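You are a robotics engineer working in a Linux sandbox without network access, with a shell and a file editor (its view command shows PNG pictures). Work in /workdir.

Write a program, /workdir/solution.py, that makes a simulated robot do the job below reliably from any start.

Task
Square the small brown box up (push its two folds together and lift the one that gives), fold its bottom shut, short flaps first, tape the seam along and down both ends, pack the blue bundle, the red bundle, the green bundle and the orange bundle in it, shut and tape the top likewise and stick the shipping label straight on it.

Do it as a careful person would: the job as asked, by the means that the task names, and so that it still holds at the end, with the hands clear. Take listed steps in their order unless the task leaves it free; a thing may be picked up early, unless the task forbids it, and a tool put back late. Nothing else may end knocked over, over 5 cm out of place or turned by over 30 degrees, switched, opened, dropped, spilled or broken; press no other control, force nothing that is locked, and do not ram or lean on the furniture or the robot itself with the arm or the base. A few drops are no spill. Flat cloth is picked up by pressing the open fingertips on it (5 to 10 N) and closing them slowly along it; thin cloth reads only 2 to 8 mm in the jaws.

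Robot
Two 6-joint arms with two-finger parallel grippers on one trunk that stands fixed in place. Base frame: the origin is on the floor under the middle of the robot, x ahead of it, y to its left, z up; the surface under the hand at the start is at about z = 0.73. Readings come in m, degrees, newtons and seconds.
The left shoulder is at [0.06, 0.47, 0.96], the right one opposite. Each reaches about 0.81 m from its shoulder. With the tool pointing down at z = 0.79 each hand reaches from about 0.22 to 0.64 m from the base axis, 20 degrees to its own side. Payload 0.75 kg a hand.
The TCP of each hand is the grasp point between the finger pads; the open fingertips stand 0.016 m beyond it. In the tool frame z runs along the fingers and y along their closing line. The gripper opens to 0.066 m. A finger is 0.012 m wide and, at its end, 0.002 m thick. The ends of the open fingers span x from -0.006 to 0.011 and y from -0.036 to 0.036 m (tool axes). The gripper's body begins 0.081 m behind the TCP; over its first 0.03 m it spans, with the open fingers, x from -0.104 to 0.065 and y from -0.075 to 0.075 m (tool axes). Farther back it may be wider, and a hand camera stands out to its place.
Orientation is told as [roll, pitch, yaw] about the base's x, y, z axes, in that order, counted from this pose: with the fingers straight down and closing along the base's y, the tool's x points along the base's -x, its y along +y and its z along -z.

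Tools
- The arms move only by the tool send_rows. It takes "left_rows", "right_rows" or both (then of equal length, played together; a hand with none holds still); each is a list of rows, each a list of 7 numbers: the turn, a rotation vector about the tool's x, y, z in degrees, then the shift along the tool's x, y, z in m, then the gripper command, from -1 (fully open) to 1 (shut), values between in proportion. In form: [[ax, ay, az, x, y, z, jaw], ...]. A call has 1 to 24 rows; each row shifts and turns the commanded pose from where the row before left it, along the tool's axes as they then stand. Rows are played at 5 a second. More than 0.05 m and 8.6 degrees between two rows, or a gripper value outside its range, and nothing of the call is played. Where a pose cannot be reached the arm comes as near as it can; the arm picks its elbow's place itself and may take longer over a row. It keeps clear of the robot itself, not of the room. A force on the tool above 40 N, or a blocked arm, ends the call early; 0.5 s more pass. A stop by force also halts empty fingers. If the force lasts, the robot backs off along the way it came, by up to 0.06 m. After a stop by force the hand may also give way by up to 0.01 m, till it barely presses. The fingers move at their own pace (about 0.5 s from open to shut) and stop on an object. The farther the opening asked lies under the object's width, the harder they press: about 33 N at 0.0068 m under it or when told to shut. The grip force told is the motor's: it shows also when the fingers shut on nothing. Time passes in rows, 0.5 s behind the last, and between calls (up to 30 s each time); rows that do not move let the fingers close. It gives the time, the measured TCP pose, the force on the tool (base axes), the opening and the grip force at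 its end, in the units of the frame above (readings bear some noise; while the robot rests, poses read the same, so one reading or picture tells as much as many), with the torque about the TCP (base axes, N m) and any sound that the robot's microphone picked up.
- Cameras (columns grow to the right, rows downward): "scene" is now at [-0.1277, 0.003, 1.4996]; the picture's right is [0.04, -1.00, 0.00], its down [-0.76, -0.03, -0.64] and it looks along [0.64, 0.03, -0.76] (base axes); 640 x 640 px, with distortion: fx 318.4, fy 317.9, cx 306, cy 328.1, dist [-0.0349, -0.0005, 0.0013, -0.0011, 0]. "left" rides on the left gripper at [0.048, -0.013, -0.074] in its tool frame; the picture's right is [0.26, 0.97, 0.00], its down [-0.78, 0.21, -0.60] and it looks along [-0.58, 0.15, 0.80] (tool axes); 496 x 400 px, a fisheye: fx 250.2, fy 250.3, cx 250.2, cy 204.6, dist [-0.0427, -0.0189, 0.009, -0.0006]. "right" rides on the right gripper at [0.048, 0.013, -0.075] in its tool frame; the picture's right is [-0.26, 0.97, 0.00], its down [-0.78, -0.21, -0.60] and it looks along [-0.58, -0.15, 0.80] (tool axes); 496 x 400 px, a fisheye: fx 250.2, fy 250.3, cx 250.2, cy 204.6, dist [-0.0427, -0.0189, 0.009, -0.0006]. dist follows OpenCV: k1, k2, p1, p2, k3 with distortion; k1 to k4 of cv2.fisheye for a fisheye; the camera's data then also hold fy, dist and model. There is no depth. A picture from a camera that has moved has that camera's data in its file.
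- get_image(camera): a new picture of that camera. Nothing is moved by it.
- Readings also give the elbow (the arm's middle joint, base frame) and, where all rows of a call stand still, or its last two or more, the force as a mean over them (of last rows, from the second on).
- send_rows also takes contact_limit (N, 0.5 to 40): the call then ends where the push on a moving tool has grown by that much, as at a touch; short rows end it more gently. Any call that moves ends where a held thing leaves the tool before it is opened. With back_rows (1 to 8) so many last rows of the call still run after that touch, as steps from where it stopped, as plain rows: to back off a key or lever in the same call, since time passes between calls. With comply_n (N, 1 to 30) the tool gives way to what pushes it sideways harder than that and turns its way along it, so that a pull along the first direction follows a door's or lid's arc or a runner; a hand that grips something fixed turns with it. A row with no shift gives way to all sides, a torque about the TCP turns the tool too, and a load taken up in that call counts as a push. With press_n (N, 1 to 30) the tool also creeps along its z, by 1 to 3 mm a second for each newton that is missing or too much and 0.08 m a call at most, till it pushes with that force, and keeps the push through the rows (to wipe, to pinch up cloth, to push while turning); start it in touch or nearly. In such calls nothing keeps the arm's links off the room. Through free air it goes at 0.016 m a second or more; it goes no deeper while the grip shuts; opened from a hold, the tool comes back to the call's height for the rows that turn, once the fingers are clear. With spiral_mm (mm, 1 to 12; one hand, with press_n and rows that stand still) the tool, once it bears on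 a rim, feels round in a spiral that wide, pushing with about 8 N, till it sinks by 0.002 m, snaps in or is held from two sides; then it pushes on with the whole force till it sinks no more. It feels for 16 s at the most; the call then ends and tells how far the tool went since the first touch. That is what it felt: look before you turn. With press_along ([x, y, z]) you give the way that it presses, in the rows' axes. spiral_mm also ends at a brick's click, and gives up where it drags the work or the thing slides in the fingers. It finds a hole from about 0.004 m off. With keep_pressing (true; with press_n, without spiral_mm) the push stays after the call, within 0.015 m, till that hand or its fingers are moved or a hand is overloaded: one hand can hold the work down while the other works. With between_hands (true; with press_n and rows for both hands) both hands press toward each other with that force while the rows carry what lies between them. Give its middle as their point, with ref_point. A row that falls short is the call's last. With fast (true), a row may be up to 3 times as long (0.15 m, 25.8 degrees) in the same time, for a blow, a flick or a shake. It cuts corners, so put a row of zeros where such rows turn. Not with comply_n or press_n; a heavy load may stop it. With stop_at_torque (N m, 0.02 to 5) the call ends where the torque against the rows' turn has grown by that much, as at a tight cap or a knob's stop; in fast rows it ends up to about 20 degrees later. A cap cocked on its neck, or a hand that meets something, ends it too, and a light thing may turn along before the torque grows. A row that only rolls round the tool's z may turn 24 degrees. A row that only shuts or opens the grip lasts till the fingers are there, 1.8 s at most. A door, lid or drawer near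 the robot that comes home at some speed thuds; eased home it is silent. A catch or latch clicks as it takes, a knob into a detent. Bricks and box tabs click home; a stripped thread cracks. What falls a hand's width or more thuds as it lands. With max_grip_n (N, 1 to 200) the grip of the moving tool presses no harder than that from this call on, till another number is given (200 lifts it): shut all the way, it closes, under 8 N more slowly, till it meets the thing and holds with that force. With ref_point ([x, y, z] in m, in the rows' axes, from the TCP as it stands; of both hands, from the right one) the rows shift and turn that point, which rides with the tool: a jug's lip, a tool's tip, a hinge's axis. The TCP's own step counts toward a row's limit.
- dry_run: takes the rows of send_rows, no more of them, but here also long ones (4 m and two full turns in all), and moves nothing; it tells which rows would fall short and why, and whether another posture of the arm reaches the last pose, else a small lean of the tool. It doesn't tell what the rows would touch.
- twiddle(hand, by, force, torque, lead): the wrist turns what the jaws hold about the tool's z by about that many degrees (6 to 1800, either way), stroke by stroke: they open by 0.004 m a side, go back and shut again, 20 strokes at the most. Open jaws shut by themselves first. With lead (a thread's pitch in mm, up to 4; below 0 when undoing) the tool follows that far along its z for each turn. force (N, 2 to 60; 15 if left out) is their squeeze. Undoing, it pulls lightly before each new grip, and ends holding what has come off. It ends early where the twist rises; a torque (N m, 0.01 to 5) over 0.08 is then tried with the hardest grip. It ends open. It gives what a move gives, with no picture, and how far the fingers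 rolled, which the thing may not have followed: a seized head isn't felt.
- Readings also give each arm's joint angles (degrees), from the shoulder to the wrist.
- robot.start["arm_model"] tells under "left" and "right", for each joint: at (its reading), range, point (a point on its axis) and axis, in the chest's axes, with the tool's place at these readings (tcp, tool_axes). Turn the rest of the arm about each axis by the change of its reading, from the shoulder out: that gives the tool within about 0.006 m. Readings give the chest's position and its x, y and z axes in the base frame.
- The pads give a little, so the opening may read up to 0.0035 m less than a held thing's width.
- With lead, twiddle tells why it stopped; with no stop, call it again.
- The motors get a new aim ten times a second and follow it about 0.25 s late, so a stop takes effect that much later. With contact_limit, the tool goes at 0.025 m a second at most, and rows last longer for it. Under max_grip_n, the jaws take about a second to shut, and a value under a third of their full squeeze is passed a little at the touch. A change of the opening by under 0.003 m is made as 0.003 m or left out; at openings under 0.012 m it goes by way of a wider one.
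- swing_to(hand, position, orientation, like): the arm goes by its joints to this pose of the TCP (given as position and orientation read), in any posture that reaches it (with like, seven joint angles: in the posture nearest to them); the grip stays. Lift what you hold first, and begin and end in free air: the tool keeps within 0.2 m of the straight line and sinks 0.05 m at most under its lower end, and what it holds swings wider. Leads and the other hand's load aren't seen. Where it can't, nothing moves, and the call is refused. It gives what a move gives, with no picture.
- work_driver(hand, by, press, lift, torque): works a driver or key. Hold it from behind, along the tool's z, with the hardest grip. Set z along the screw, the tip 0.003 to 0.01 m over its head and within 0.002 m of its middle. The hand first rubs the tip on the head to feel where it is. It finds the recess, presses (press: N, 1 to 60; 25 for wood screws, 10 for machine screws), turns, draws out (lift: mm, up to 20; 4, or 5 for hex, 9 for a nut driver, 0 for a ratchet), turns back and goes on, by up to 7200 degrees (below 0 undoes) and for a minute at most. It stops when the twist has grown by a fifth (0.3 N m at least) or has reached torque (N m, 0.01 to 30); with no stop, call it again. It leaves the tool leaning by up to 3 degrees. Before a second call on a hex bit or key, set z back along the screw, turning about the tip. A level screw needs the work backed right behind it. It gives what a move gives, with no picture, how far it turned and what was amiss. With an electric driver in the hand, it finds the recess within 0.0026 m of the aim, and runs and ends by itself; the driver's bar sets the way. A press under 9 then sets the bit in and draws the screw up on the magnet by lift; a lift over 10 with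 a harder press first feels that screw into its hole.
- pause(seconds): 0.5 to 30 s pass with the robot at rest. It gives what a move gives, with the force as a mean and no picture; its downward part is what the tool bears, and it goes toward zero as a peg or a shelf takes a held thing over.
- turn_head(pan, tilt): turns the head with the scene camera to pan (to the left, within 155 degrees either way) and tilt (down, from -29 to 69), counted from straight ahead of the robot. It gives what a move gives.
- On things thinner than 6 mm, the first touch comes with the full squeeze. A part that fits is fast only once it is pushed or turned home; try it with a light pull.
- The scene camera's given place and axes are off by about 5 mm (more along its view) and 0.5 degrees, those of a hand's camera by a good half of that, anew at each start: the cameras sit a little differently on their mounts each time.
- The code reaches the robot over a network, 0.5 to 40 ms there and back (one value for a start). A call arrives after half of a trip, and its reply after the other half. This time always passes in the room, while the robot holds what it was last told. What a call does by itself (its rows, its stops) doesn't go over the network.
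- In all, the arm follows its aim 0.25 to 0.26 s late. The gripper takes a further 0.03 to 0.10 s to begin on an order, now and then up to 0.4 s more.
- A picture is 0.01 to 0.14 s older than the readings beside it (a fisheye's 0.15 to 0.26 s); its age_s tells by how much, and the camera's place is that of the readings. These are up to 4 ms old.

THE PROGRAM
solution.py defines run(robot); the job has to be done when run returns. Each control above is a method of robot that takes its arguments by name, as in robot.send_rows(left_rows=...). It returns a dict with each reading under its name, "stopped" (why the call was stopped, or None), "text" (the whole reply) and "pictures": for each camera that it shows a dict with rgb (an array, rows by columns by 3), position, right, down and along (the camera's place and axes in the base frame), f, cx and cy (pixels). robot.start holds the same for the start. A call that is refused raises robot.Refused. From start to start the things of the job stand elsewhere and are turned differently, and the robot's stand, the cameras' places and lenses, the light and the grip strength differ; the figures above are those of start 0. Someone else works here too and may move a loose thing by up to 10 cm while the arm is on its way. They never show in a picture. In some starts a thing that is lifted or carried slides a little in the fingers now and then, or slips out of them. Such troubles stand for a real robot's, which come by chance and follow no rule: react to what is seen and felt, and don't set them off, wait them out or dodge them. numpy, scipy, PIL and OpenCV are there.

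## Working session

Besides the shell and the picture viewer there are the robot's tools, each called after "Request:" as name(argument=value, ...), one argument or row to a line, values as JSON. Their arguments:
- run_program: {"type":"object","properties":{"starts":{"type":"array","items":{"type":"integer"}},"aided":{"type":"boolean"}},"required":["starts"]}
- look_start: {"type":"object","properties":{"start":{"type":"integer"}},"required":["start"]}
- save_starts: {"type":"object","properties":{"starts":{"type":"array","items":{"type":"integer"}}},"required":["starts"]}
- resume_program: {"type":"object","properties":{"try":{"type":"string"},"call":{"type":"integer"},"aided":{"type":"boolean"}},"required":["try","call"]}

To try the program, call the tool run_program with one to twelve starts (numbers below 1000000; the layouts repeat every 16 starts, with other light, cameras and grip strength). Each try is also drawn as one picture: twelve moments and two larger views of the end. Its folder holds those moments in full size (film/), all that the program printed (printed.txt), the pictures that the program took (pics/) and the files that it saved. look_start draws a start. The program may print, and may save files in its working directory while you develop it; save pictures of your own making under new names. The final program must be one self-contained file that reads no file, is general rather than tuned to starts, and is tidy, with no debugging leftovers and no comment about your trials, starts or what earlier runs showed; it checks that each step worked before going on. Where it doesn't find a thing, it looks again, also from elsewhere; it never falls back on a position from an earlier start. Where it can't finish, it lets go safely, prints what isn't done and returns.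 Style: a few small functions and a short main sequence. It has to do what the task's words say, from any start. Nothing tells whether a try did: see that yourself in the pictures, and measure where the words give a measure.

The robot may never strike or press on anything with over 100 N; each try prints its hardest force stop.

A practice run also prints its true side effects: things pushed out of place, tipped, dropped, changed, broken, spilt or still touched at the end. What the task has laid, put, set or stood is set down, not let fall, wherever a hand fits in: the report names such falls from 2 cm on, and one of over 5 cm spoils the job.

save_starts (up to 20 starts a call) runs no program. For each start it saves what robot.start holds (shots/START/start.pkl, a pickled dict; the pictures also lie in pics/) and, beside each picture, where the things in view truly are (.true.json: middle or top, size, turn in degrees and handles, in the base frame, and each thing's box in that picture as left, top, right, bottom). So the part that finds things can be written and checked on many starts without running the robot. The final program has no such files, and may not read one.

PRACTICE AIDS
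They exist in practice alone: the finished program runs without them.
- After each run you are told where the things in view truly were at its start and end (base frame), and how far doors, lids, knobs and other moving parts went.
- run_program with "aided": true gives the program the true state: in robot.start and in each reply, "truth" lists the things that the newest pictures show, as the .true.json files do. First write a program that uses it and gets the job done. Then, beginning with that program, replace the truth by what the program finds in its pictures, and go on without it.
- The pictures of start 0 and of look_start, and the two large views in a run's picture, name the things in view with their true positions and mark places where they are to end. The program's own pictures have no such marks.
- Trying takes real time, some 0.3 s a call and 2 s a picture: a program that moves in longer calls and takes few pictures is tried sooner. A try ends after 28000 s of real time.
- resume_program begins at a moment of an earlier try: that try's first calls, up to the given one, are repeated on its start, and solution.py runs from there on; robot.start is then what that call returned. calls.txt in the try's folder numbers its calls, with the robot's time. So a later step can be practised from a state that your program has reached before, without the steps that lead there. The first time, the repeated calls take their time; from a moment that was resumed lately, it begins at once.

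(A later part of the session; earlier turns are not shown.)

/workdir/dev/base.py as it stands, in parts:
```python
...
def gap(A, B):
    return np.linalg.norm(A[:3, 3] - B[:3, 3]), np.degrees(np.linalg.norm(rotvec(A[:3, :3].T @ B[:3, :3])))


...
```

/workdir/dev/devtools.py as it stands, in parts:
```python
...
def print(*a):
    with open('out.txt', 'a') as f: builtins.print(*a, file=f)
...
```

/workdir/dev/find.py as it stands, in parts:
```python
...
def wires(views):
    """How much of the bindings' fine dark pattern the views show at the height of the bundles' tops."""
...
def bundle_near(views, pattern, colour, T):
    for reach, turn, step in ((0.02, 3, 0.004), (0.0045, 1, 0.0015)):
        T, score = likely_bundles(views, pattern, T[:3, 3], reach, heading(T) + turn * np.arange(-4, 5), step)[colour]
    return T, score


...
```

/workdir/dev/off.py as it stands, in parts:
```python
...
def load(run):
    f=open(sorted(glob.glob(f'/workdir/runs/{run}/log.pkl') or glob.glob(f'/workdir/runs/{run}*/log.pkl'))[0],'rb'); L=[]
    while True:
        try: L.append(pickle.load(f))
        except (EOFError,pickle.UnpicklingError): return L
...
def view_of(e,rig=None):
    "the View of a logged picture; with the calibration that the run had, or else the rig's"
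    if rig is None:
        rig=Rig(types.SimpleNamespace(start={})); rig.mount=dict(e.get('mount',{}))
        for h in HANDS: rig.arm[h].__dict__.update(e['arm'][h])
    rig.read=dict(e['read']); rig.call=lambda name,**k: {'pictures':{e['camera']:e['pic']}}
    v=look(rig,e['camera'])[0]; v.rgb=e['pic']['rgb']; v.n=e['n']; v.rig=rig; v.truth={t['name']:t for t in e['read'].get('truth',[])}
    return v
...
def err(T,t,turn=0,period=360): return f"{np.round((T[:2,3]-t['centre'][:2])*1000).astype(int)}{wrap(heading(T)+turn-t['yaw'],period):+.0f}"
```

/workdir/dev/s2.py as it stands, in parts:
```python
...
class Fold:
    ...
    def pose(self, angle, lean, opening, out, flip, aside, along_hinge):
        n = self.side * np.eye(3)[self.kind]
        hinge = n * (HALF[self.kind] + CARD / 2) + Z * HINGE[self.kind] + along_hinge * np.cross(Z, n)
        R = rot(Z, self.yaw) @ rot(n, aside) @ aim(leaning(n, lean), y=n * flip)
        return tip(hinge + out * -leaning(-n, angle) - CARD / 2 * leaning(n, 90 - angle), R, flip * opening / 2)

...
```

```bash
cd /workdir; cat dev/base.py dev/motion.py dev/main.py dev/devtools.py dev/t3.py dev/off.py
```

```text
from contextlib import suppress
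from types import SimpleNamespace

import cv2
import numpy as np
from scipy.ndimage import convolve1d
from scipy.spatial.transform import Rotation as Rot

HANDS = ("left", "right")
DOWN = np.diag([-1.0, 1.0, -1.0])
X, Y, Z = np.eye(3)


def unit(v):
    v = np.asarray(v, float)
    return v / np.linalg.norm(v)


def turned(vector):
    return cv2.Rodrigues(np.asarray(vector, float))[0]


def rot(axis, deg):
    return turned(unit(axis) * np.radians(deg))


def pose(p=(0, 0, 0), R=None):
    T = np.eye(4)
    T[:3, 3] = p
    if R is not None:
        T[:3, :3] = R
    return T


def inv(T):
    return pose(-T[:3, :3].T @ T[:3, 3], T[:3, :3].T)


def at(T, p):
    return np.asarray(p, float) @ T[:3, :3].T + T[:3, 3]


def shifted(T, d):
    return pose(T[:3, 3] + d, T[:3, :3])


def rpy(o):
    return Rot.from_euler("xyz", o, degrees=True).as_matrix() @ DOWN


def angles(R):
    return Rot.from_matrix(R @ DOWN).as_euler("xyz", degrees=True)


def rotvec(R):
    return cv2.Rodrigues(R)[0].ravel()


def aim(z, x=None, y=None):
    """Tool axes with the fingers along z and the x or y axis as near as can be to the one given."""
    z = unit(z)
    x = np.cross(y, z) if x is None else np.asarray(x, float) - z * np.dot(x, z)
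    x = unit(x)
    return np.column_stack([x, np.cross(z, x), z])


def heading(T):
    return np.degrees(np.arctan2(T[1, 0], T[0, 0]))


def blend(A, B, s):
    turn = turned(s * rotvec(A[:3, :3].T @ B[:3, :3]))
    return pose(A[:3, 3] + s * (B[:3, 3] - A[:3, 3]), A[:3, :3] @ turn)


def gap(A, B):
    return np.linalg.norm(A[:3, 3] - B[:3, 3]), np.degrees(np.linalg.norm(rotvec(A[:3, :3].T @ B[:3, :3])))


UPPER, FORE, HAND_LENGTH, KINK = np.hypot(0.3, 0.06), 0.3, 0.2, np.degrees(np.arctan2(0.06, 0.3))
LIMITS = np.array([[-175, 175], [-104, 70], [20, 178], [-175, 175], [-105, 126], [-175, 175]], float)
SIDE = {"left": -1, "right": 1}


def shoulder(h):
    return np.array([0.06, -0.47 * SIDE[h], 0.96])


def links(h, q):
    """Points and axes of the six joints, and the tool's pose, at these joint angles."""
    s = SIDE[h]
    R1 = rot(Z, s * q[0])
    R2 = R1 @ rot(Y, q[1])
    elbow = shoulder(h) + R2 @ [0.06, 0, 0.3]
    R3 = R2 @ rot(Y, q[2])
    wrist = elbow + FORE * R3[:, 2]
    R4 = R3 @ rot(Z, s * q[3])
    R5 = R4 @ rot(Y, q[4])
    R6 = R5 @ rot(Z, s * q[5])
    points = np.array([shoulder(h), shoulder(h), elbow, wrist, wrist, wrist])
    axes = np.array([s * Z, R1[:, 1], R1[:, 1], s * R3[:, 2], R4[:, 1], s * R5[:, 2]])
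    return points, axes, pose(wrist + HAND_LENGTH * R6[:, 2], R6)


def postures(h, T):
    """Joint angles with the elbow up that put the tool at T: the two ways of the wrist."""
    s = SIDE[h]
    w = T[:3, 3] - HAND_LENGTH * T[:3, 2] - shoulder(h)
    d = np.linalg.norm(w)
    c = (d * d - UPPER ** 2 - FORE ** 2) / (2 * UPPER * FORE)
    if abs(c) >= 1:
        return []
    bend = np.arccos(c)
    lean = np.arctan2(np.hypot(w[0], w[1]), w[2]) - np.arctan2(FORE * np.sin(bend), UPPER + FORE * c)
    q1, q2, q3 = np.degrees(np.arctan2(w[1], w[0])), np.degrees(lean) - KINK, np.degrees(bend) + KINK
    M = (rot(Z, q1) @ rot(Y, q2 + q3)).T @ T[:3, :3]
    a, b, g = np.degrees([np.arctan2(M[1, 2], M[0, 2]), np.arccos(np.clip(M[2, 2], -1, 1)), np.arctan2(M[2, 1], -M[2, 0])])
    return [np.array([s * q1, q2, q3, wrap(s * (a + k)), sign * b, wrap(s * (g + k))]) for k, sign in ((0, 1), (180, -1))]


def wrap(deg, period=360.0):
    return (deg + period / 2) % period - period / 2


MOST_LEAD = np.array([2.5, 1.0, 1.0, 1.5, 1.2, 1.0])
GIVE = np.array([0.73, 0.22, 0.25, 1.2, 0.6, 2.5])


class Failed(Exception):
    """A step that could not be done."""


def require(condition, trouble):
    if not condition:
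        raise Failed(trouble)


def weight(h, q):
    """The moment of the arm's own weight about each joint, in units of its own."""
    points, axes, T = links(h, q)
    masses = ((0.9, points[2], 1), (1.0, points[3], 2), (1.2, points[3] + 0.1 * T[:3, 2], 5))
    return sum(m * np.einsum("ij,ij->i", np.cross(c - points, -Z), axes) * (np.arange(6) <= last) for m, c, last in masses)


def lag(h, q, way):
    """How far each joint comes to rest behind its command, after moving this way."""
    g = weight(h, q)
    return way * np.array([0.3, 0.08 + 0.55 * abs(g[1]), 0.46, 0.17, 0.14, 0.28]) - g * [0, 1.03, 0.85, 4.2, 3.5, 0]


def along(way, s):
    i = min(int(s), len(way) - 2)
    return blend(way[i], way[i + 1], s - i)


def branch(h, way, near=None):
    """The degrees left to the joints' limits along a way, and the posture to begin it in."""
    path = [along(way, s) for s in np.linspace(0, len(way) - 1, 6 * len(way) - 5)] if len(way) > 1 else way
    found = [postures(h, T) for T in path]
    if not all(found):
        return -99.0, None
    ranked = []
    for first in found[0]:
        qs = [first]
        for options in found[1:]:
            qs.append(min((qs[-1] + wrap(q - qs[-1]) for q in options), key=lambda q: np.abs(q - qs[-1]).sum()))
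        room = np.minimum(qs - LIMITS[:, 0], LIMITS[:, 1] - qs).min()
        ranked.append((min(room, 12) - (0 if near is None else np.abs(first - near).sum() / 500), room, first))
    return max(ranked, key=lambda b: b[0])[1:]


def clear_of_trunk(T):
    x, _, z = at(T, -HAND_LENGTH * Z)
    return x > 0.2 or z > 0.92 + 1.5 * (0.19 - x)


def corners(*spans):
    return np.array(np.meshgrid(*spans)).reshape(3, -1).T


HAND = np.vstack([corners((-0.003, 0.009), (-0.036, 0.036), 0.017), corners((-0.026, 0.028), (-0.059, 0.059), -0.045),
                  corners((-0.035, 0.02), (-0.075, 0.075), (-0.1, -0.068)), corners((-0.11, -0.06), (-0.022, 0.022), (-0.135, -0.09)),
                  corners(0.062, (-0.03, 0.03), (-0.09, -0.065)), corners((-0.04, 0.04), (-0.04, 0.04), -0.23)])
PARKED = np.array([0.0, -11, 104, 0, 87, 0])


def drawn_in(h, T, reach=0.595):
    """T, shifted toward the shoulder if the arm is too short for it."""
    out = at(T, -HAND_LENGTH * Z) - shoulder(h)
    spare = np.sqrt(max(reach ** 2 - out[2] ** 2, 0)) / np.hypot(*out[:2]) - 1
    return shifted(T, min(spare, 0) * out * [1, 1, 0])


class Arm:
    def __init__(self, name):
        self.name = name
        self.jaw = self.told_jaw = -1.0
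        self.way, self.offset = np.zeros((2, 6))
        self.held, self.home, self.clear = np.zeros((0, 3)), None, 0.965
        self.reset(None, None, None)

    def true(self, q):
        return links(self.name, q + self.offset)[2]

    def correct(self, offset):
        self.offset = offset
        self.goal = self.true(self.q)

    def lowest(self, T):
        return at(T, np.vstack([HAND, self.held]))[:, 2].min()

    def aloft(self, T):
        """T, raised till the hand is above everything on the table."""
        return drawn_in(self.name, shifted(T, max(0, self.clear - self.lowest(T)) * Z))

    def solve(self, T, near):
        """The joint angles for a pose, or for the nearest one if it lies just beyond the arm's limits."""
        found = [q - self.offset for q in postures(self.name, drawn_in(self.name, T, 0.603))]
        q = np.clip(min(found, key=lambda q: np.abs(q - near).sum(), default=near), *LIMITS.T)
        require(gap(self.true(q), T)[0] < 0.04, f"the {self.name} hand does not reach {np.round(T[:3, 3], 3)}")
        return q

    def follow(self, path):
        qs = [self.q]
        for T in path:
            qs.append(self.solve(T, qs[-1]))
        return np.array(qs[1:])

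    def commands(self, path):
        """The poses to command for a path, with the joints' friction, sag and give under the load allowed for."""
        qs, told = self.follow(path), [self.told]
        for i, q in enumerate(qs, 1):
            points, axes, T = links(self.name, q)
            load, trim = (old + (new - old) * i / len(qs) for old, new in zip(self.lead, (self.load, self.trim)))
            give = GIVE * np.einsum("ij,ij->i", np.cross(T[:3, 3] - points, load), axes)
            self.way, self.q = np.clip(self.way + (q - self.q) / 0.2, -1, 1), q
            told.append(links(self.name, np.clip(q + lag(self.name, q, self.way) + trim + give, *LIMITS.T))[2])
        self.goal, self.told, self.lead = path[-1], told[-1], (self.load, self.trim)
        return told

    def reset(self, q, goal, told):
        self.q, self.goal, self.told = q, goal, told
        self.lead = self.load, self.trim = np.zeros(3), np.zeros(6)


def row(A, B, jaw):
    step = inv(A) @ B
    return [*map(float, np.degrees(rotvec(step[:3, :3]))), *map(float, step[:3, 3]), float(jaw)]


class Rig:
    """The robot with what its hands were last told."""

    def __init__(self, robot):
        self.robot = robot
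        self.read = dict(robot.start)
        self.arm, self.mount, self.heard = {h: Arm(h) for h in HANDS}, {}, ""

    def call(self, name, **args):
        reply = getattr(self.robot, name)(**args)
        self.read.update(reply)
        self.heard += reply.get("heard") or ""
        return reply

    def reading(self, h):
        return pose(self.read[h + "_position"], rpy(self.read[h + "_orientation"]))

    def joints(self, h):
        coarse = np.delete(self.read[h + "_joint angles"], 2)
        fine = [q for q in postures(h, self.reading(h)) if np.abs(q - coarse).max() < 0.5]
        return fine[0] if fine else coarse

    def pose(self, h):
        return self.arm[h].true(self.joints(h))

    def goal(self, h):
        return self.arm[h].goal

    def force(self, h):
        return np.array(self.read[h + "_contact_force"])

    def opening(self, h):
        return self.read[h + "_opening"]

    def picture(self, camera):
        return self.call("get_image", camera=camera)["pictures"][camera]

    def swing(self, h, q):
        """Goes to a posture by the joints, through free air; this also makes the commanded pose known."""
        arm, now = self.arm[h], self.joints(h)
        way = np.clip((q - now) / 2, -1, 1)
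        told = links(h, np.clip(q + lag(h, q, way), *LIMITS.T))[2]
        try:
            stopped = self.call("swing_to", hand=h, position=told[:3, 3].tolist(), orientation=angles(told[:3, :3]).tolist(),
                                like=np.insert(q, 2, 0).tolist())["stopped"]
        except self.robot.Refused:
            if arm.goal is None:
                raise
            return self.move(**{h: [arm.true(p) for p in np.linspace(now, q, 25)[1:]]})
        arm.way = way
        arm.reset(q, arm.true(q), told)
        if stopped:
            self.halt([h], stopped)

    def travel(self, h, q):
        """Raises the hand and swings it to a posture, turning the wrist off to the side where it would dip."""
        arm = self.arm[h]
        if arm.goal is not None and arm.lowest(arm.goal) < arm.clear - 0.005:
            self.relax(h)
            self.move(**{h: arm.aloft(arm.goal)})
        now = self.joints(h)
        old, new = (np.r_[PARKED[:3], p[3:]] for p in (now, q))
        for route in ([now, q], [now, new, q], [now, old, q], [now, old, new, q]):
            if min(arm.lowest(arm.true(p)) for a, b in zip(route, route[1:]) for p in np.linspace(a, b, 15)) > arm.clear - 0.02:
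                break
        for a, b in zip(route, route[1:]):
            for p in np.linspace(a, b, int(np.abs(b - a)[:5].max() / 65) + 2)[1:]:
                self.swing(h, p)

    def enter(self, h, way):
        """Comes down on the first pose of a way, in the posture that can follow all of it."""
        above = self.arm[h].aloft(way[0])
        room, q = branch(h, [above] + way, self.joints(h))
        require(room >= 0, f"the {h} arm cannot follow its way")
        self.travel(h, q - self.arm[h].offset)
        if gap(above, way[0])[0] > 0.001:
            self.move(**{h: way[0]})

    def play(self, paths):
        """Sends rows that take the hands through the poses of their paths."""
        told = {h: self.arm[h].commands(path) for h, path in paths.items()}
        sizes = np.max([[np.max(np.divide(gap(A, B), [0.048, 8.3])) for A, B in zip(t, t[1:])] for t in told.values()], axis=0)
        marks = np.concatenate([[0]] + [i + np.linspace(0, 1, int(size) + 2)[1:] for i, size in enumerate(sizes)])
        jaws = {h: np.linspace(self.arm[h].told_jaw, self.arm[h].jaw, len(marks)) for h in paths}
        for first in range(0, len(marks) - 1, 24):
            line = {h: [along(t, s) for s in marks[first:first + 25]] for h, t in told.items()}
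            reply = self.call("send_rows", **{h + "_rows": list(map(row, poses, poses[1:], jaws[h][first + 1:])) for h, poses in line.items()})
            for h in paths:
                self.arm[h].told_jaw = self.arm[h].jaw
            if reply["stopped"] or "out of reach" in reply["text"]:
                self.halt(paths, reply["stopped"] or "a pose is out of reach")

    def halt(self, hands, reason):
        """After a stop the hands are told to be where they are."""
        for h in hands:
            q = self.joints(h)
            self.arm[h].reset(q, self.pose(h), links(h, q + lag(h, q, 0))[2])
        raise Failed(reason)

    def move(self, speed=0.18, spin=35.0, **ways):
        """Takes the hands through their waypoints together."""
        ways = {h: [self.goal(h)] + (list(w) if isinstance(w, list) else [w]) for h, w in ways.items()}
        legs = max(len(w) for w in ways.values()) - 1
        ways = {h: w + [w[-1]] * (legs + 1 - len(w)) for h, w in ways.items()}
        marks = np.linspace(0, legs, legs * max(1, 24 // legs) + 1)
        cost = np.full(len(marks) - 1, 1e-6)
        for h, w in ways.items():
            path = [along(w, s) for s in marks]
            turns = np.abs(np.diff(self.arm[h].follow(path), axis=0)).max(axis=1)
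            cost = np.max([cost, turns / 60, *(np.array([gap(A, B) for A, B in zip(path, path[1:])]) / [speed, spin]).T], axis=0)
        clock = np.concatenate([[0], np.cumsum(cost)])
        where = np.interp(np.linspace(0, clock[-1], int(np.ceil(clock[-1] * 5)) + 1)[1:], clock, marks)
        self.play({h: [along(w, s) for s in where] for h, w in ways.items()})

    def settle(self, *hands, within=0.0015, tries=3):
        """Trims the joints till the hands, in free air, rest at their goals."""
        for _ in range(tries):
            off = [h for h in hands if np.dot(gap(self.pose(h), self.goal(h)), [1, 0.001]) > within]
            if not off:
                return
            for h in off:
                arm = self.arm[h]
                miss = arm.q - self.joints(h)
                arm.way = np.where(np.abs(miss) > 0.12, np.clip(arm.way + np.sign(miss), -1, 1), arm.way)
                arm.trim = np.clip(arm.trim + 0.8 * miss, -3, 3)
            self.play({h: [self.goal(h)] for h in off})

    def insist(self, *hands, gain=0.8):
        """Makes up for the joints' give under a load, from the next move on."""
        for h in hands:
            arm = self.arm[h]
            arm.trim = np.clip(arm.trim + gain * (arm.q - self.joints(h)), -MOST_LEAD, MOST_LEAD)

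    def relax(self, *hands):
        for h in hands:
            self.arm[h].trim, self.arm[h].load = np.zeros(6), np.zeros(3)

    def grip(self, force=200, **jaws):
        for h, jaw in jaws.items():
            self.arm[h].jaw = self.arm[h].told_jaw = jaw
        rows = {h + "_rows": [[0.0] * 6 + [float(jaw)]] for h, jaw in jaws.items()}
        for _ in range(2):
            self.call("send_rows", max_grip_n=force, **rows)


def let_go(rig):
    """Frees the hands, sets down what one of them still carries, and parks them."""
    carrying = [h for h in HANDS if rig.arm[h].home and rig.opening(h) > 0.01]
    for h in carrying:
        rise(rig, 0.04, h)
    for h in HANDS:
        if h not in carrying and rig.goal(h) is not None and not near(rig.goal(h), rig.arm[h].true(PARKED), 0.01, 5):
            release(rig, h)
            park(rig, h)
    for h in carrying:
        put_back(rig, h)
        park(rig, h)


def attempt(rig, seen, step, *details):
    """Does a step; after trouble it lets go, looks at the box anew and tries again."""
    for again in range(5):
        try:
            if again:
                let_go(rig)
                locate(rig, seen)
            step(rig, seen, *details)
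            return True
        except (Failed, rig.robot.Refused) as trouble:
            print(f"Trouble in {step.__name__}: {trouble}", rig.n)
    return False


JOB = [("find the things", take_bearings),
       ("square the box up", square_up),
       ("fold its bottom shut", shut_bottom),
       ("tape its bottom", tape_seam),
       ("lay it down", lay_down),
       *((f"pack the {colour} bundle", pack, colour, slot) for colour, slot in zip(COLOURS, SLOTS)),
       ("fold its top shut", shut_top),
       ("tape its top", tape_seam),
       ("stick the label on", stick_label),
       ("lay the tape gun back", return_gun)]


def work(rig, seen, job):
    for i, (_, *step) in enumerate(job):
        if not attempt(rig, seen, *step):
            print("Not done:", "; ".join(name for name, *_ in job[i:]))
            with suppress(Failed, rig.robot.Refused):
                let_go(rig)
            return
    print("All done.")

import pickle, os, time, sys, builtins, glob, traceback
np.set_printoptions(precision=4, suppress=True, linewidth=200)
def print(*a):
    with open('out.txt', 'a') as f: builtins.print(*a, file=f)
_call, _play = Rig.call, Rig.play
def _dump(self):
    e = getattr(self, '_entry', None)
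    if e is None: return
    e['arm'] = {h: dict(self.arm[h].__dict__) for h in HANDS}
    e['mount'] = dict(self.mount)
    with open('log.pkl', 'ab') as f: pickle.dump(e, f)
    self._entry = None
def _pack(seen):
    f = lambda v: dict(BOX=1,T=v.T,opening=v.opening,upper=v.upper,lower=v.lower) if isinstance(v, Box) else [f(x) for x in v] if isinstance(v, list) else v
    return None if seen is None else {k: f(v) for k, v in seen.__dict__.items()}
def _unpack(d):
    f = lambda v: Box(v['T'],v['opening'],v['upper'],v['lower']) if isinstance(v, dict) and 'BOX' in v else [f(x) for x in v] if isinstance(v, list) else v
    return None if d is None else SimpleNamespace(**{'likely': [], 'taped': False, 'borrowed': {}, **{k: f(v) for k, v in d.items()}})
def _logged(self, name, **args):
    _dump(self)
    f, stack, seen = sys._getframe(1), [], None
    while f and f.f_code.co_name not in ('run', 'attempt'):
        stack.append(f.f_code.co_name); seen = f.f_locals.get('seen', seen); f = f.f_back
    try: reply = _call(self, name, **args)
    except self.robot.Refused as x:
        print('   REFUSED', getattr(self, 'n', 0), name, str(x)[:120]); raise
    self.n = getattr(self, 'n', 0) + 1
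    seen = seen or (f and f.f_locals.get('seen'))
    e = dict(n=self.n, name=name, args=args, read={k: v for k, v in self.read.items() if k not in ('pictures', 'arm_model')}, stack=stack[::-1], seen=pickle.dumps(_pack(seen)))
    if name == 'get_image': e['pic'] = reply['pictures'][args['camera']]; e['camera'] = args['camera']
    self._entry = e
    where = '/'.join(stack[::-1][:3])
    if reply['stopped']: print('   STOP', self.n, where, reply['stopped'][:80])
    for l in reply.get('text', '').split('\n'):
        if 'heard' in l and not ('rip' in l and 'snap' not in l and 'thud' not in l): print('   SOUND', self.n, where, l[:60])
        if 'out of reach' in l or 'leant' in l or 'slid' in l: print('   NOTE', self.n, where, l.replace('approached as far as the arm can','')[:130])
    if not ((reply['stopped'] or 'out of reach' in reply['text']) and name == 'send_rows'): _dump(self)
    return reply
def _played(self, *a, **k):
    try: return _play(self, *a, **k)
    finally: _dump(self)
Rig.call, Rig.play = _logged, _played
def resume(robot, run=None, n=None):
    "restores the state of the try that was resumed; finds the call by the robot's time if n is not given"
    r = Rig(robot); start = os.getcwd().split('_start')[-1]
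    path = f'/workdir/runs/{run}_start{start}/log.pkl' if os.path.exists(f'/workdir/runs/{run}_start{start}/log.pkl') else glob.glob(f'/workdir/runs/{run}*/log.pkl')[0]
    f = open(path, 'rb')
    while True:
        e = pickle.load(f)
        with open('log.pkl', 'ab') as g: pickle.dump({k: v for k, v in e.items() if k != 'pic'}, g)
        if e['n'] == n: break
    for h in HANDS: r.arm[h].__dict__.update(e['arm'][h]); r.arm[h].told_jaw=r.arm[h].jaw; r.arm[h].lead=(r.arm[h].load,r.arm[h].trim)
    r.mount = e['mount']; r.n = n
    r.read = {**e['read'], **robot.start}
    print('RESUMED', n)
    return r, _unpack(pickle.loads(e['seen']))
def guarded(f):
    def run(robot):
        try: f(robot)
        except Exception as x: print('EXC', repr(x)[:200], '<-', ' '.join(f"{t.name}:{t.lineno}" for t in traceback.extract_tb(x.__traceback__)[1:]))
    return run
def inspect(rig, seen):
    T = seen.box.T
    rig.grip(left=-1, right=-1)
    for h, s, back in (('left', 1, 0.16), ('right', -1, 0.13)):
        target = at(T, [s * 0.113, 0, 0.02])
        cands = []
        for lean in (55, 45, 35):
          for az in (0, 20, -20, 40, -40, 60):
            d = T[:3, :3] @ rot(Z, az * s) @ (s * X)
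            z = leaning(d, lean)
            cands += [[pose(target - back * z, aim(z, x=Z) @ rot(Y, 10))]]
        way = easiest(h, cands, 5)
        try:
            rig.enter(h, way); look(rig, h); park(rig, h)
        except Failed as x: print('inspect', x)
@guarded
def run(robot):
    rig, seen = Rig(robot), SimpleNamespace(box=Box(lying(0.43, -0.05), 2), likely=[], bundles={}, borrowed={})
    work(rig, seen, JOB)
    if seen.box.upper.min() > 75: inspect(rig, seen); look(rig, "scene")
# offline helpers
for _p in ['base','motion','vision','find']: exec(open(f'/workdir/dev/{_p}.py').read())
import pickle, glob, time, types
from PIL import Image
np.set_printoptions(precision=4, suppress=True, linewidth=200)
def load(run):
    f=open(sorted(glob.glob(f'/workdir/runs/{run}/log.pkl') or glob.glob(f'/workdir/runs/{run}*/log.pkl'))[0],'rb'); L=[]
    while True:
        try: L.append(pickle.load(f))
        except (EOFError,pickle.UnpicklingError): return L
def sheet(ims,cols=3,out='/tmp/m.png',scale=1):
    ims=[Image.fromarray(np.ascontiguousarray(np.clip(i,0,255).astype(np.uint8))) for i in ims]
    ims=[i.resize((int(i.width*scale),int(i.height*scale)),Image.LANCZOS) for i in ims] if scale!=1 else ims
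    w=max(i.width for i in ims);h=max(i.height for i in ims)
    W=Image.new('RGB',(w*min(cols,len(ims)),h*((len(ims)+cols-1)//cols)))
    for k,i in enumerate(ims): W.paste(i,((k%cols)*w,(k//cols)*h))
    W.save(out)
def view_of(e,rig=None):
    "the View of a logged picture; with the calibration that the run had, or else the rig's"
    if rig is None:
        rig=Rig(types.SimpleNamespace(start={})); rig.mount=dict(e.get('mount',{}))
        for h in HANDS: rig.arm[h].__dict__.update(e['arm'][h])
    rig.read=dict(e['read']); rig.call=lambda name,**k: {'pictures':{e['camera']:e['pic']}}
    v=look(rig,e['camera'])[0]; v.rgb=e['pic']['rgb']; v.n=e['n']; v.rig=rig; v.truth={t['name']:t for t in e['read'].get('truth',[])}
    return v
def raw_views(run,upto=10**9):
    L=[e for e in load(run) if 'pic' in e and e['n']<=upto]; rig=Rig(types.SimpleNamespace(start={}))
    for h in HANDS: rig.arm[h].__dict__.update(L[0]['arm'][h])
    V=[view_of(e,rig) for e in L]; T={}
    for v in V: T.update(v.truth)
    return rig,V,T
def overlay(v,blocks,colour=None,up=1,reach=3,centre=None,size=(496,400),others=()):
    c=np.array(v.rgb.shape[1::-1])/2 if centre is None else v.pixels(np.array(centre)); M=np.array([[up,0,size[0]/2-up*c[0]],[0,up,size[1]/2-up*c[1]]],float)
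    if v.fisheye: M=-M+[[0,0,size[0]],[0,0,size[1]]]
    im=cv2.warpAffine(v.rgb,M,size,flags=cv2.INTER_CUBIC); f=lambda p: tuple(np.round((M@[*p,1])*16).astype(int))
    if blocks:
        i,l,s=outline(blocks,v.T[:3,3],step=0.005)
        if len(i):
            for p in v.pixels(spots(blocks,i,l)): cv2.circle(im,f(p),10,(0,255,0),-1,cv2.LINE_AA,4)
        if colour:
            for p in edges(v,v.T,colour,blocks,reach)[0][3]: cv2.circle(im,f(p),18,(0,0,255),-1,cv2.LINE_AA,4)
    cv2.putText(im,f"{v.n}{v.name[0]}",(3,16),0,0.6,(0,255,0),2)
    return im
def heading(T): return np.degrees(np.arctan2(T[1, 0], T[0, 0]))
def err(T,t,turn=0,period=360): return f"{np.round((T[:2,3]-t['centre'][:2])*1000).astype(int)}{wrap(heading(T)+turn-t['yaw'],period):+.0f}"
```

```bash
cd /workdir; cat dev/vision.py dev/find.py
```

```text
def ramp(value, low, high):
    return np.clip((value - low) / (high - low), 0, 1)


def warm(r, g, b):
    hue = (g - b) / np.maximum(r - b, 1)
    return (r - b) / (r + 120) * ramp(hue, 0.15, 0.3) * ramp(hue, 1.3, 1.05) * (1 + ramp(g, 225, 255))


LIKENESS = {
    "card": lambda r, g, b: ramp(warm(r, g, b), 0.08, 0.36),
    "orange": lambda r, g, b: ramp(warm(r, g, b), 0.2, 0.48),
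    "red": lambda r, g, b: ramp((r - 2 * g + b) / (r + 20), 0.05, 0.45) * (r > b),
    "green": lambda r, g, b: ramp((g - r) / (g + 20), -0.03, 0.2) * (g > b),
    "blue": lambda r, g, b: ramp((b - r) / (b + 20), 0.0, 0.35),
    "white": lambda r, g, b: ramp(cv2.morphologyEx(b, cv2.MORPH_CLOSE, np.ones((5, 5))), 80, 255),
    "plain": lambda r, g, b: ramp(b / r, 0.72, 0.98),
}


class View:
    """A picture with its camera."""

    def __init__(self, name, shot):
        self.name, self.fisheye, self.dist = name, shot["model"] == "fisheye", np.array(shot["dist"], float)
        self.tone, self.maps = cv2.GaussianBlur(shot["rgb"].astype(np.float32), (0, 0), 0.7), {}
        self.focus, self.centre = np.array([shot["f"], shot["fy"]]), np.array([shot["cx"], shot["cy"]])
        self.T = pose(shot["position"], aim(shot["along"], x=shot["right"]))

    def like(self, colour):
        if colour not in self.maps:
            self.maps[colour] = LIKENESS[colour](*cv2.split(self.tone + 1)).astype(np.float32)
        return self.maps[colour]

    def pixels(self, points, T=None):
        c, k = at(inv(self.T if T is None else T), points), self.dist
        x, y, off = c[..., 0], c[..., 1], np.hypot(c[..., 0], c[..., 1]) + 1e-12
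        if self.fisheye:
            t = np.minimum(np.arctan2(off, c[..., 2]), 1.45)
            s = t * np.polyval([*k[3::-1], 1], t * t) / off
            return np.stack([x * s, y * s], -1) * self.focus + self.centre
        u, v = np.array([x, y]) / np.maximum(c[..., 2], 0.5 * off)
        r = u * u + v * v
        s = np.polyval([k[4], k[1], k[0], 1], r) + 2 * (k[2] * v + k[3] * u)
        return np.stack([u * s + k[3] * r, v * s + k[2] * r], -1) * self.focus + self.centre

    def sample(self, image, points):
        return sample(image, self.pixels(points))


def sample(image, pixels):
    """The image's values at these places; naught outside of it."""
    flat = pixels.reshape(-1, 2).astype(np.float32)
    grid = np.vstack([flat, np.zeros((-len(flat) % 512, 2), np.float32)]).reshape(-1, 512, 2)
    out = cv2.remap(image, grid, None, cv2.INTER_LINEAR).reshape((-1,) + image.shape[2:])
    return out[:len(flat)].reshape(pixels.shape[:-1] + image.shape[2:])


def placed(T, blocks):
    """Shapes are lists of blocks, each a pose and three half sizes."""
    return [(T @ B, half) for B, half in blocks]


def depths(blocks, eye, rays):
    """How far each ray goes till it meets a block."""
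    nearest = np.full(len(rays), np.inf)
    for B, half in blocks:
        o, d = at(inv(B), eye), rays @ B[:3, :3] + 1e-12
        middle, reach = (-o / d).T, np.abs(half / d).T
        enter, leave = (middle - reach).max(axis=0), (middle + reach).min(axis=0)
        nearest = np.where((enter < leave) & (enter > 0), np.minimum(nearest, enter), nearest)
    return nearest


def spots(blocks, index, local):
    T = np.array([B for B, _ in blocks])[index]
    return np.einsum("nij,nj->ni", T[:, :3, :3], local) + T[:, :3, 3]


def ribs(blocks, step):
    """Points along the blocks' edges: the block, the place in it, and the edge's direction."""
    index, local, run = [], [], []
    for i, (B, half) in enumerate(blocks):
        for axis in range(3):
            count = int(2 * half[axis] / step + 0.5)
            if count:
                local.append(np.roll(corners((np.arange(count) + 0.5) * 2 / count - 1, (-1, 1), (-1, 1)), axis, axis=1) * half)
                index += [i] * 4 * count
                run += [B[:3, axis]] * 4 * count
    return np.array(index), np.vstack(local), np.array(run)


def outline(blocks, eye, step=0.01):
    """The points of the blocks' outline as seen from the eye, each with the direction out of it."""
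    index, local, run = ribs(blocks, step)
    rays = spots(blocks, index, local) - eye
    far = np.linalg.norm(rays, axis=1)
    rays, side = rays / far[:, None], np.cross(run, rays)
    side /= np.linalg.norm(side, axis=1, keepdims=True) + 1e-9
    a, b = (depths(blocks, eye, rays + k * side) for k in (3e-4, -3e-4))
    side *= np.where(np.isinf(a), 1, -1)[:, None]
    keep = (np.isinf(a) != np.isinf(b)) & (np.abs(np.minimum(a, b) - far) < 0.01)
    keep[keep] = np.isinf(depths(blocks, eye, (rays + 0.015 * side)[keep]))
    return index[keep], local[keep], side[keep]


def edges(view, T, colour, blocks, reach):
    """Where, within reach (pixels) of the blocks' outline, the picture steps from the thing's colour to another."""
    index, local, side = outline(blocks, T[:3, 3])
    if not len(index):
        return (index, local, local[:, :2], local[:, :2]), 0
    points = spots(blocks, index, local)
    px = view.pixels(points, T)
    normal = view.pixels(points + 0.001 * side, T) - px
    normal /= np.linalg.norm(normal, axis=1, keepdims=True) + 1e-9
    offsets = np.arange(-reach - 5, reach + 5.1, 0.5)
    line = px[:, None] + offsets[:, None] * normal[:, None]
    like, tone = sample(view.like(colour), line), sample(view.tone, line)
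    step = convolve1d(like, np.r_[-np.ones(8), 0, np.ones(8)] / 8, axis=1)
    change = np.linalg.norm(np.gradient(tone, axis=1), axis=2)
    score = np.maximum(step, 0) * change * np.exp(-(offsets / reach) ** 2)
    rows, k = np.arange(len(px)), score[:, 10:-10].argmax(axis=1) + 10
    around = k[:, None] + np.arange(-4, 5)
    weights = change[rows[:, None], around] ** 2 + 1e-9
    target = px + normal * ((offsets[around] * weights).sum(axis=1) / weights.sum(axis=1))[:, None]
    inner, outer = tone[rows, k - 7].max(axis=1), tone[rows, k + 7].max(axis=1)
    shown = (inner > 45) & ((outer > (10 if colour == "white" else 0.6 * inner)) | (np.ptp(tone[rows, k + 7], axis=1) > 10 + 0.3 * outer))
    keep = shown & (step[rows, k] > 0.15)
    return (index[keep], local[keep], normal[keep], target[keep]), shown.sum()


def fit(model, spread, views, reaches, cameras=None):
    """Adjusts a model's numbers till the outlines of its colours lie on the pictures' edges; also tells what share of them does."""
    names, count = sorted({view.name for view in views}), len(spread)
    p = guess = np.r_[np.zeros(count), [0.4] * len(names)]
    spread = np.r_[spread, [0.5] * len(names)]

    def sights(p):
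        parts, places = model(p[:count]), cameras(p[:count]) if cameras else [view.T for view in views]
        return [(view, T, *part) for view, T in zip(views, places) for part in parts.items()]

    def misses(p):
        bleed = dict(zip(names, p[count:]))
        return np.concatenate([((view.pixels(spots(blocks, index, local), T) - target) * normal).sum(axis=1) - bleed[view.name]
                               for (view, T, _, blocks), (index, local, normal, target) in zip(sights(p), found)])
    for reach in reaches:
        found, shown = zip(*(edges(*sight, reach) for sight in sights(p)))
        r = misses(p)
        J = np.column_stack([(misses(p + 0.01 * d) - r) / 0.01 for d in np.diag(spread)])
        for _ in range(3):
            w = 1 / (1 + (4 * r / reach) ** 2) / (0.5 * reach) ** 2
            p = p - spread * np.linalg.solve(J.T @ (w[:, None] * J) + np.eye(len(p)), J.T @ (w * r) + (p - guess) / spread)
            r = misses(p)
    slack = np.concatenate([np.full(len(index), 2.0 if view.fisheye else 1.0) for (view, *_), (index, *_) in zip(sights(p), found)])
    return p[:count], np.exp(-(r / slack) ** 2).sum() / max(sum(shown), 25)


def slid(T, x, y, turn):
    """T, shifted on the table and turned about the upright through it."""
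    return pose(T[:3, 3] + [x, y, 0], rot(Z, turn) @ T[:3, :3])


def search(view, colour, blocks, T, reach, turn, step):
    """Where near T, on a grid, the blocks' outline parts their colour from the rest best."""
    ticks = np.arange(-int(reach / step), int(reach / step) + 1) * step
    shifts, like, best = corners(ticks, ticks, 0), cv2.blur(view.like(colour), (3, 3)), (-np.inf, T)
    for angle in np.arange(-turn, turn + 1, 6):
        shape = placed(slid(T, 0, 0, angle), blocks)
        index, local, side = outline(shape, view.T[:3, 3], step=2.5 * step)
        points = spots(shape, index, local) + shifts[:, None]
        score = np.tanh(5 * (view.sample(like, points - step * side) - view.sample(like, points + step * side))).mean(axis=1)
        if score.max() > best[0]:
            best = score.max(), slid(T, *shifts[score.argmax(), :2], angle)
    return best[1]


def place_of(views, colour, blocks, T, reach, turn, step):
    """The pose of a thing that rests on the table near T, and how well it fits."""
    T = search(views[0], colour, blocks, T, reach, turn, step)
    p, share = fit(lambda p: {colour: placed(slid(T, *p), blocks)}, [0.02, 0.02, 8], views, (8, 5, 3, 2))
    return slid(T, *p), share


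TABLE, CARD, FLAP = 0.73, 0.0035, 0.082
HALF, HINGE = np.array([0.11, 0.0825]), (0.057, 0.061)
SHORT, LONG = 0, 1
LID, FOLD = HINGE[LONG] + CARD / 2, HALF.sum()
BUNDLE, BUNDLE_WEIGHT = np.array([0.147, 0.037, 0.1]), 2.5
COLOURS = ("blue", "red", "green", "orange")
LABEL = [(pose(), np.array([0.057, 0.038, 0.0003]))]
FEEDER = [(pose([0.028, 0, -0.0375]), np.array([0.061, 0.06, 0.0375]))] + LABEL
HANDLE = [(pose([-0.088, -0.017, 0.002]), np.array([0.065, *half])) for half in ((0.0105, 0.011), (0.0055, 0.016))]
HUB, ROLL = ([(pose([0.04, 0.011, z], rot(Z, a)), np.array([r, 0.177 * r, half])) for a in range(0, 180, 20)]
             for z, r, half in ((0.025, 0.036, 0.001), (0, 0.054, 0.024)))
GUN = HANDLE + [(pose([0.04, 0.01, 0]), np.array([0.052, 0.052, 0.029])), (pose([0.075, -0.035, 0]), np.array([0.079, 0.028, 0.029]))]
SURVEY = np.array([[-4, -29, 142, 64, 60, 48], [54, 11, 88, 0, 49, -30], [76, 22, 70, -24, 94, 33], [8, 31, 57, 30, 107, -42], PARKED], float)
OVER_BUNDLES = np.array([[-11, -2, 100, 30, 79, -102], [30, 23, 65, -9, 95, -60], [49, 36, 43, -27, 113, 128], PARKED], float)


def panels(opening, upper, lower):
    """The box's walls and flaps as blocks in its own frame."""
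    slant, blocks = rot(Z, opening) @ X, []
    for i, (kind, side) in enumerate(((SHORT, 1), (SHORT, -1), (LONG, 1), (LONG, -1))):
        run, centre = ((slant, HALF[0] * X), (-X, HALF[1] * slant))[kind]
        R = aim(Z, y=side * np.cross(run, Z))
        middle = side * centre + R[:, 1] * CARD / 2
        blocks.append((pose(middle, R), np.array([HALF[1 - kind], CARD / 2, HINGE[kind]])))
        for end, flaps in ((1, upper), (-1, lower)):
            F = R @ rot(X, end * flaps[i])
            blocks.append((pose(middle + end * (HINGE[kind] * Z + FLAP / 2 * F[:, 2]), F), np.array([HALF[1 - kind] - 0.002, CARD / 2, FLAP / 2])))
    return blocks


class Box:
    """The box at rest on the table: the angle between its walls and those of its flaps, in the order +x, -x, +y, -y.

    Its x runs along the seam to the left, its z through the upper end, which faces the robot while the box lies."""

    def __init__(self, T, opening=90.0, upper=(0,) * 4, lower=(0,) * 4):
        self.opening, self.upper, self.lower = opening, np.array(upper, float), np.array(lower, float)
        self.shape = panels(opening, self.upper, self.lower)
        self.T = shifted(T, (TABLE - min(B[2, 3] - np.abs(B[2, :3]) @ half for B, half in placed(T, self.shape))) * Z)
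        self.blocks = placed(self.T, self.shape)

    def but(self, **changes):
        return Box(**{"T": self.T, "opening": self.opening, "upper": self.upper, "lower": self.lower, **changes})


def lying(x, y, az=90):
    return pose([x, y, TABLE], rot(Z, az) @ rot(X, -90))


def look(rig, *cameras):
    rig.call("pause", seconds=0.5)
    views = [View(name, rig.call("get_image", camera=name)["pictures"][name]) for name in cameras]
    for view in views:
        if view.name in HANDS:
            view.q = rig.joints(view.name)
            view.T = rig.pose(view.name) @ rig.mount.setdefault(view.name, inv(rig.reading(view.name)) @ view.T)
        else:
            view.T = rig.mount.setdefault(view.name, view.T)
    return views


def survey(rig, h, stations):
    arm, views = rig.arm[h], []
    for q in stations:
        rig.travel(h, arm.solve(arm.aloft(arm.true(q)), q))
        views += look(rig, h)
    return views


def twist(v):
    return pose(v[:3], turned(np.radians(v[3:])))


def find_box(views, box, reach=0.12, turn=24):
    """The box as it is seen round about where it is thought to be, and what share of its outline fits."""
    def adjusted(T):
        def changed(p):
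            return Box(slid(T, *p[:3]), box.opening + p[3], box.upper + p[4:], box.lower)
        spread = [0.02, 0.02, 8] + [1e-3 if box.opening < 5 else 5] * 5
        p, share = fit(lambda p: {"card": changed(p).blocks}, spread, views, (8, 5, 3, 2))
        return changed(p), share
    return max(map(adjusted, (box.T, search(views[0], "card", box.shape, box.T, reach, turn, 0.012))), key=lambda found: found[1])


def calibrate(rig, views, box):
    """Finds the joints' offsets and the cameras' places from pictures of the flat box, and corrects the views."""
    def settings(p):
        return {"scene": (None, rig.mount["scene"] @ twist(p[3:9])), "left": (p[9:15], rig.mount["left"] @ twist(p[15:21])),
                "right": (p[21:27], rig.mount["right"] @ twist(p[27:33]))}

    def cameras(p):
        now = settings(p)
        return [links(v.name, v.q + now[v.name][0])[2] @ now[v.name][1] if v.name in HANDS else now[v.name][1] for v in views]
    spread = [0.02, 0.02, 4] + [0.004, 0.004, 0.007, 0.5, 0.5, 0.5] + 2 * [1.5, 0.6, 0.6, 4, 3, 4, 0.003, 0.003, 0.003, 0.3, 0.3, 0.3]
    p, share = fit(lambda p: {"card": placed(slid(box.T, *p[:3]), box.shape)}, spread, views, (30, 20, 10, 5, 3, 2), cameras)
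    print('   calibrated', round(share, 2))
    require(share >= 0.55, "the flat box was not found")
    for view, T in zip(views, cameras(p)):
        view.T = T
    for name, (offset, mount) in settings(p).items():
        rig.mount[name] = mount
        if name in HANDS:
            rig.arm[name].correct(offset)
    return box.but(T=slid(box.T, *p[:3]))


def plan(z, cell):
    """A level grid over the table's left half."""
    x, y = np.meshgrid(np.arange(0.15, 0.85, cell), np.arange(-0.1, 0.7, cell), indexing="ij")
    return np.dstack([x, y, np.full(x.shape, z)])


def table_corner(view):
    """The x of the table's near edge and the y of its left edge."""
    grid = plan(TABLE, 0.004)
    grey = view.sample(view.tone[..., 1], grid)
    top = grey > 0.72 * np.percentile(grey[20:, :120], 70)
    near = grid[np.argmax(top[:, 40:125], axis=0), 0, 0]
    left = grid[0, -1 - np.argmax(top[45:160, ::-1], axis=1), 1]
    return np.median(near), np.median(left)


def wires(views):
    """How much of the bindings' fine dark pattern the views show at the height of the bundles' tops."""
    grid, found, told = plan(TABLE + BUNDLE[2], 0.002), 0, 0.1
    for view in views:
        tone = view.sample(view.tone, grid)
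        grey = tone.max(axis=2)
        paper = cv2.morphologyEx(grey, cv2.MORPH_CLOSE, np.ones((5, 5)))
        seen = view.sample(cv2.erode(cv2.dilate(view.tone.max(axis=2), np.ones((9, 9))), np.ones((13, 13))), grid) > 80
        trust = seen * ((view.T[2, 3] - grid[..., 2]) / np.linalg.norm(grid - view.T[:3, 3], axis=2)) ** 3
        found = found + trust * ramp((paper - grey) / (paper + 20), 0.01, 0.12) * ramp(tone.min(axis=2) / (grey + 1), 0.65, 0.8) * (paper > 90)
        told = told + trust
    return (found / told).astype(np.float32)


def frame(half, step):
    """Points just inside of a rectangle and just outside of it."""
    ticks = np.array([[a, b] for t in np.linspace(-0.85, 0.85, 5) for a, b in ((t, 1), (t, -1), (1, t), (-1, t))])
    return np.array([ticks * (half - step), ticks * (half + step)])


def likely_bundles(views, pattern, middle, reach, turns, step):
    """For each colour the best score on a grid of poses, and that pose."""
    ticks = np.arange(-reach, reach + step / 2, step)
    places, pattern = middle + corners(ticks, ticks, 0), cv2.GaussianBlur(pattern, (0, 0), step / 0.004)
    colours = [np.dstack([view.like(colour) for colour in COLOURS]) for view in views]
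    face = np.insert(frame(BUNDLE[::2] / 2, max(step, 0.004)), 1, 0, axis=2)
    rows, rim = corners(np.linspace(-0.07, 0.07, 15), (-0.012, 0, 0.012), 0), np.insert(frame(BUNDLE[:2] / 2, 0.003 + step / 2)[1], 2, 0, axis=1)
    scores = []
    for R in (rot(Z, turn) for turn in turns):
        on, off = (sample(pattern, ((places[:, None] + p @ R.T)[..., 1::-1] - [-0.1, 0.15]) / 0.002).mean(axis=1) for p in (rows, rim))
        covers = 0
        for view, like in zip(views, colours):
            near = places + np.sign((view.T[:3, 3] - places) @ R[:, 1])[:, None] * R[:, 1] * BUNDLE[1] / 2
            covers = covers + np.tanh(3 * -np.diff(view.sample(like, near[:, None, None] + face @ R.T), axis=1)[:, 0]).mean(axis=1)
        scores.append((0.15 + on - 0.7 * off)[:, None] * np.maximum(covers / len(views) + 0.05, 0))
    best = [np.unravel_index(s.argmax(), s.shape) + (s.max(),) for s in np.moveaxis(scores, 2, 0)]
    return {colour: (pose(places[j], rot(Z, turns[i])), score) for colour, (i, j, score) in zip(COLOURS, best)}


def bundle_near(views, pattern, colour, T):
    for reach, turn, step in ((0.02, 3, 0.004), (0.0045, 1, 0.0015)):
        T, score = likely_bundles(views, pattern, T[:3, 3], reach, heading(T) + turn * np.arange(-4, 5), step)[colour]
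    return T, score


def find_bundles(views, colours):
    """The poses of these bundles, where they stand on the table, each with its score."""
    pattern = wires(views)
    rough = likely_bundles(views, pattern, np.array([0.5, 0.3, TABLE + BUNDLE[2] / 2]), 0.3, np.arange(0, 180, 12), 0.012)
    return {colour: bundle_near(views, pattern, colour, rough[colour][0]) for colour in colours}


def find_label(views, near=None):
    """The label on its feeder; its x points from the free end to the other."""
    return place_of(views, "white", LABEL, *((pose([0.48, -0.32, 0.805]), 0.2, 42) if near is None else (near, 0.12, 24)), 0.008)


def find_gun(views, near=None):
    return place_of(views, "red", HANDLE + HUB, *((pose([0.46, -0.45, 0.759]), 0.2, 60) if near is None else (near, 0.12, 30)), 0.008)
```

```bash
cd /workdir; cat > /tmp/h.py <<'EOF'
exec(open('dev/off.py').read())
import sys
def hover(run):
    L=load(run)
    for i,e in enumerate(L):
        if 'pic' in e and e['camera']=='left' and e['stack'][-3:-1]==['take_bundle','look'] or ('pic' in e and e['camera']=='left' and 'take_bundle' in e['stack'] and 'survey' not in e['stack']):
            vs=[view_of(e),view_of(L[i+1])]
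            seen=pickle.loads(e['seen'])
            hp=vs[0].rig.pose('left')
            colour=min(seen['bundles'],key=lambda c: np.linalg.norm(seen['bundles'][c][:2,3]-hp[:2,3]))
            T0=seen['bundles'][colour]
            T,s=bundle_near(vs,wires(vs),colour,T0)
            tr={**vs[0].truth,**vs[1].truth}
            t=[v for k,v in tr.items() if colour in k]
            print(run,e['n'],colour,round(float(s),3),np.round(gap(T,T0),3),'stored',err(T0,t[0],0,180) if t else None,'hover',err(T,t[0],0,180) if t else None,flush=True)
for r in sys.argv[1:]: hover(r)
EOF
python3 /tmp/h.py 087_start69 087_start70 087_start62 087_start63 087_start64
```

```text
087_start69 65 red 0.229 [0.002 1.   ] stored [-2  2]-1 hover [-2  0]+0
087_start69 84 blue 0.22 [0.006 1.   ] stored [-1  4]+1 hover [-4 -1]+0
087_start69 104 green 0.137 [0. 1.] stored [-3  1]+0 hover [-3  1]+1
087_start69 501 blue 0.123 [0.008 3.   ] stored [1 4]+1 hover [-3 -3]-2
087_start69 540 red 0.272 [0.002 1.   ] stored [-2  3]+0 hover [-3  2]+1
087_start69 581 green 0.235 [0.002 1.   ] stored [-4  1]+0 hover [-2  1]+1
087_start69 621 orange 0.097 [0.001 1.   ] stored [-6  2]+0 hover [-4  2]-1
087_start69 643 orange 0.055 [0.022 0.   ] stored [ 2 -5]+1 hover [12 15]+1
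087_start69 665 orange 0.055 [0.024 1.   ] stored [-6  1]+1 hover [13 17]+2
087_start69 687 orange 0.056 [0.019 0.   ] stored [-4  3]+1 hover [10 15]+1
087_start69 713 orange 0.057 [0.024 1.   ] stored [-6  1]+1 hover [13 17]+2
087_start69 735 orange 0.056 [0.022 0.   ] stored [-4  1]+1 hover [12 16]+1
087_start69 757 orange 0.059 [0.022 0.   ] stored [-6  1]+1 hover [11 16]+1
087_start69 783 orange 0.058 [0.022 0.   ] stored [-6  1]+1 hover [11 16]+1
087_start69 805 orange 0.056 [0.024 1.   ] stored [-6  1]+1 hover [13 17]+2
087_start69 827 orange 0.057 [0.022 0.   ] stored [-4  1]+1 hover [12 16]+1
087_start69 853 orange 0.056 [0.022 0.   ] stored [-6  1]+1 hover [11 16]+1
087_start69 875 orange 0.056 [0.022 0.   ] stored [-6  1]+1 hover [11 16]+1
087_start69 897 orange 0.05 [0.005 3.   ] stored [-4  1]+1 hover [0 4]-2
087_start70 65 blue 0.163 [0.015 1.   ] stored [12 10]+0 hover [2 0]-1
087_start70 85 blue 0.154 [0.016 1.   ] stored [ 6 15]-1 hover [ 2 -1]-2
087_start70 107 blue 0.148 [0.002 0.   ] stored [14  9]-0 hover [14  7]-0
087_start70 127 blue 0.162 [0.017 1.   ] stored [ 7 14]-0 hover [ 2 -2]-1
087_start70 149 blue 0.178 [0. 1.] stored [ 2 -2]+0 hover [ 2 -2]-1
087_start70 169 red 0.216 [0. 0.] stored [2 0]+0 hover [2 0]+0
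087_start70 191 green 0.178 [0.002 1.   ] stored [ 1 -2]-2 hover [ 1 -3]-1
087_start70 590 blue 0.154 [0.002 2.   ] stored [ 3 -1]+0 hover [ 2 -1]-2
087_start70 632 red 0.236 [0.003 0.   ] stored [ 3 -3]+0 hover [ 2 -1]+0
087_start70 674 green 0.196 [0.003 1.   ] stored [ 3 -1]-2 hover [ 1 -2]-1
087_start70 714 orange 0.094 [0.004 0.   ] stored [ 0 -1]-1 hover [2 2]-1
087_start62 65 blue 0.19 [0. 0.] stored [ 5 -1]+0 hover [ 5 -1]+0
087_start62 85 red 0.27 [0. 1.] stored [ 3 -3]+0 hover [ 3 -3]-1
087_start62 102 green 0.312 [0.003 1.   ] stored [ 2 -4]+1 hover [ 2 -1]+0
087_start62 499 blue 0.144 [0.001 0.   ] stored [ 5 -3]+0 hover [ 5 -2]+0
087_start62 538 red 0.235 [0.004 1.   ] stored [ 5 -5]+0 hover [ 5 -1]+1
087_start62 577 green 0.205 [0.012 0.   ] stored [-4  8]-1 hover [ 2 -3]-1
087_start62 620 orange 0.246 [0.003 2.   ] stored [ 2 -3]+1 hover [ 4 -1]-1
087_start63 65 red 0.331 [0.002 0.   ] stored [-7 -2]+0 hover [-7 -3]+0
087_start63 459 blue 0.143 [0.002 0.   ] stored [-7  0]+1 hover [-7  1]+1
087_start63 501 red 0.269 [0.002 0.   ] stored [-6 -4]+0 hover [-7 -4]+0
087_start63 540 green 0.294 [0.003 0.   ] stored [-8 -2]+0 hover [-6 -5]+0
087_start63 579 orange 0.299 [0.003 1.   ] stored [-10  -4]+0 hover [-7 -4]-1
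087_start64 65 red 0.05 [0.003 1.   ] stored [-8 -1]+0 hover [-5 -1]-1
087_start64 87 blue 0.125 [0.004 1.   ] stored [-6 -2]+0 hover [-8 -6]-1
087_start64 106 orange 0.091 [0.015 1.   ] stored [-8  1]+0 hover [-22  -1]+1
087_start64 504 blue 0.101 [0.006 1.   ] stored [-7 -2]-1 hover [-9 -8]+0
087_start64 543 red 0.067 [0.009 1.   ] stored [-7  0]-1 hover [-15  -4]+0
087_start64 585 green 0.12 [0.012 2.   ] stored [-10  -4]+0 hover [-19 -11]-2
087_start64 627 orange 0.275 [0.003 0.   ] stored [-8 -1]+0 hover [-11   0]+0
```

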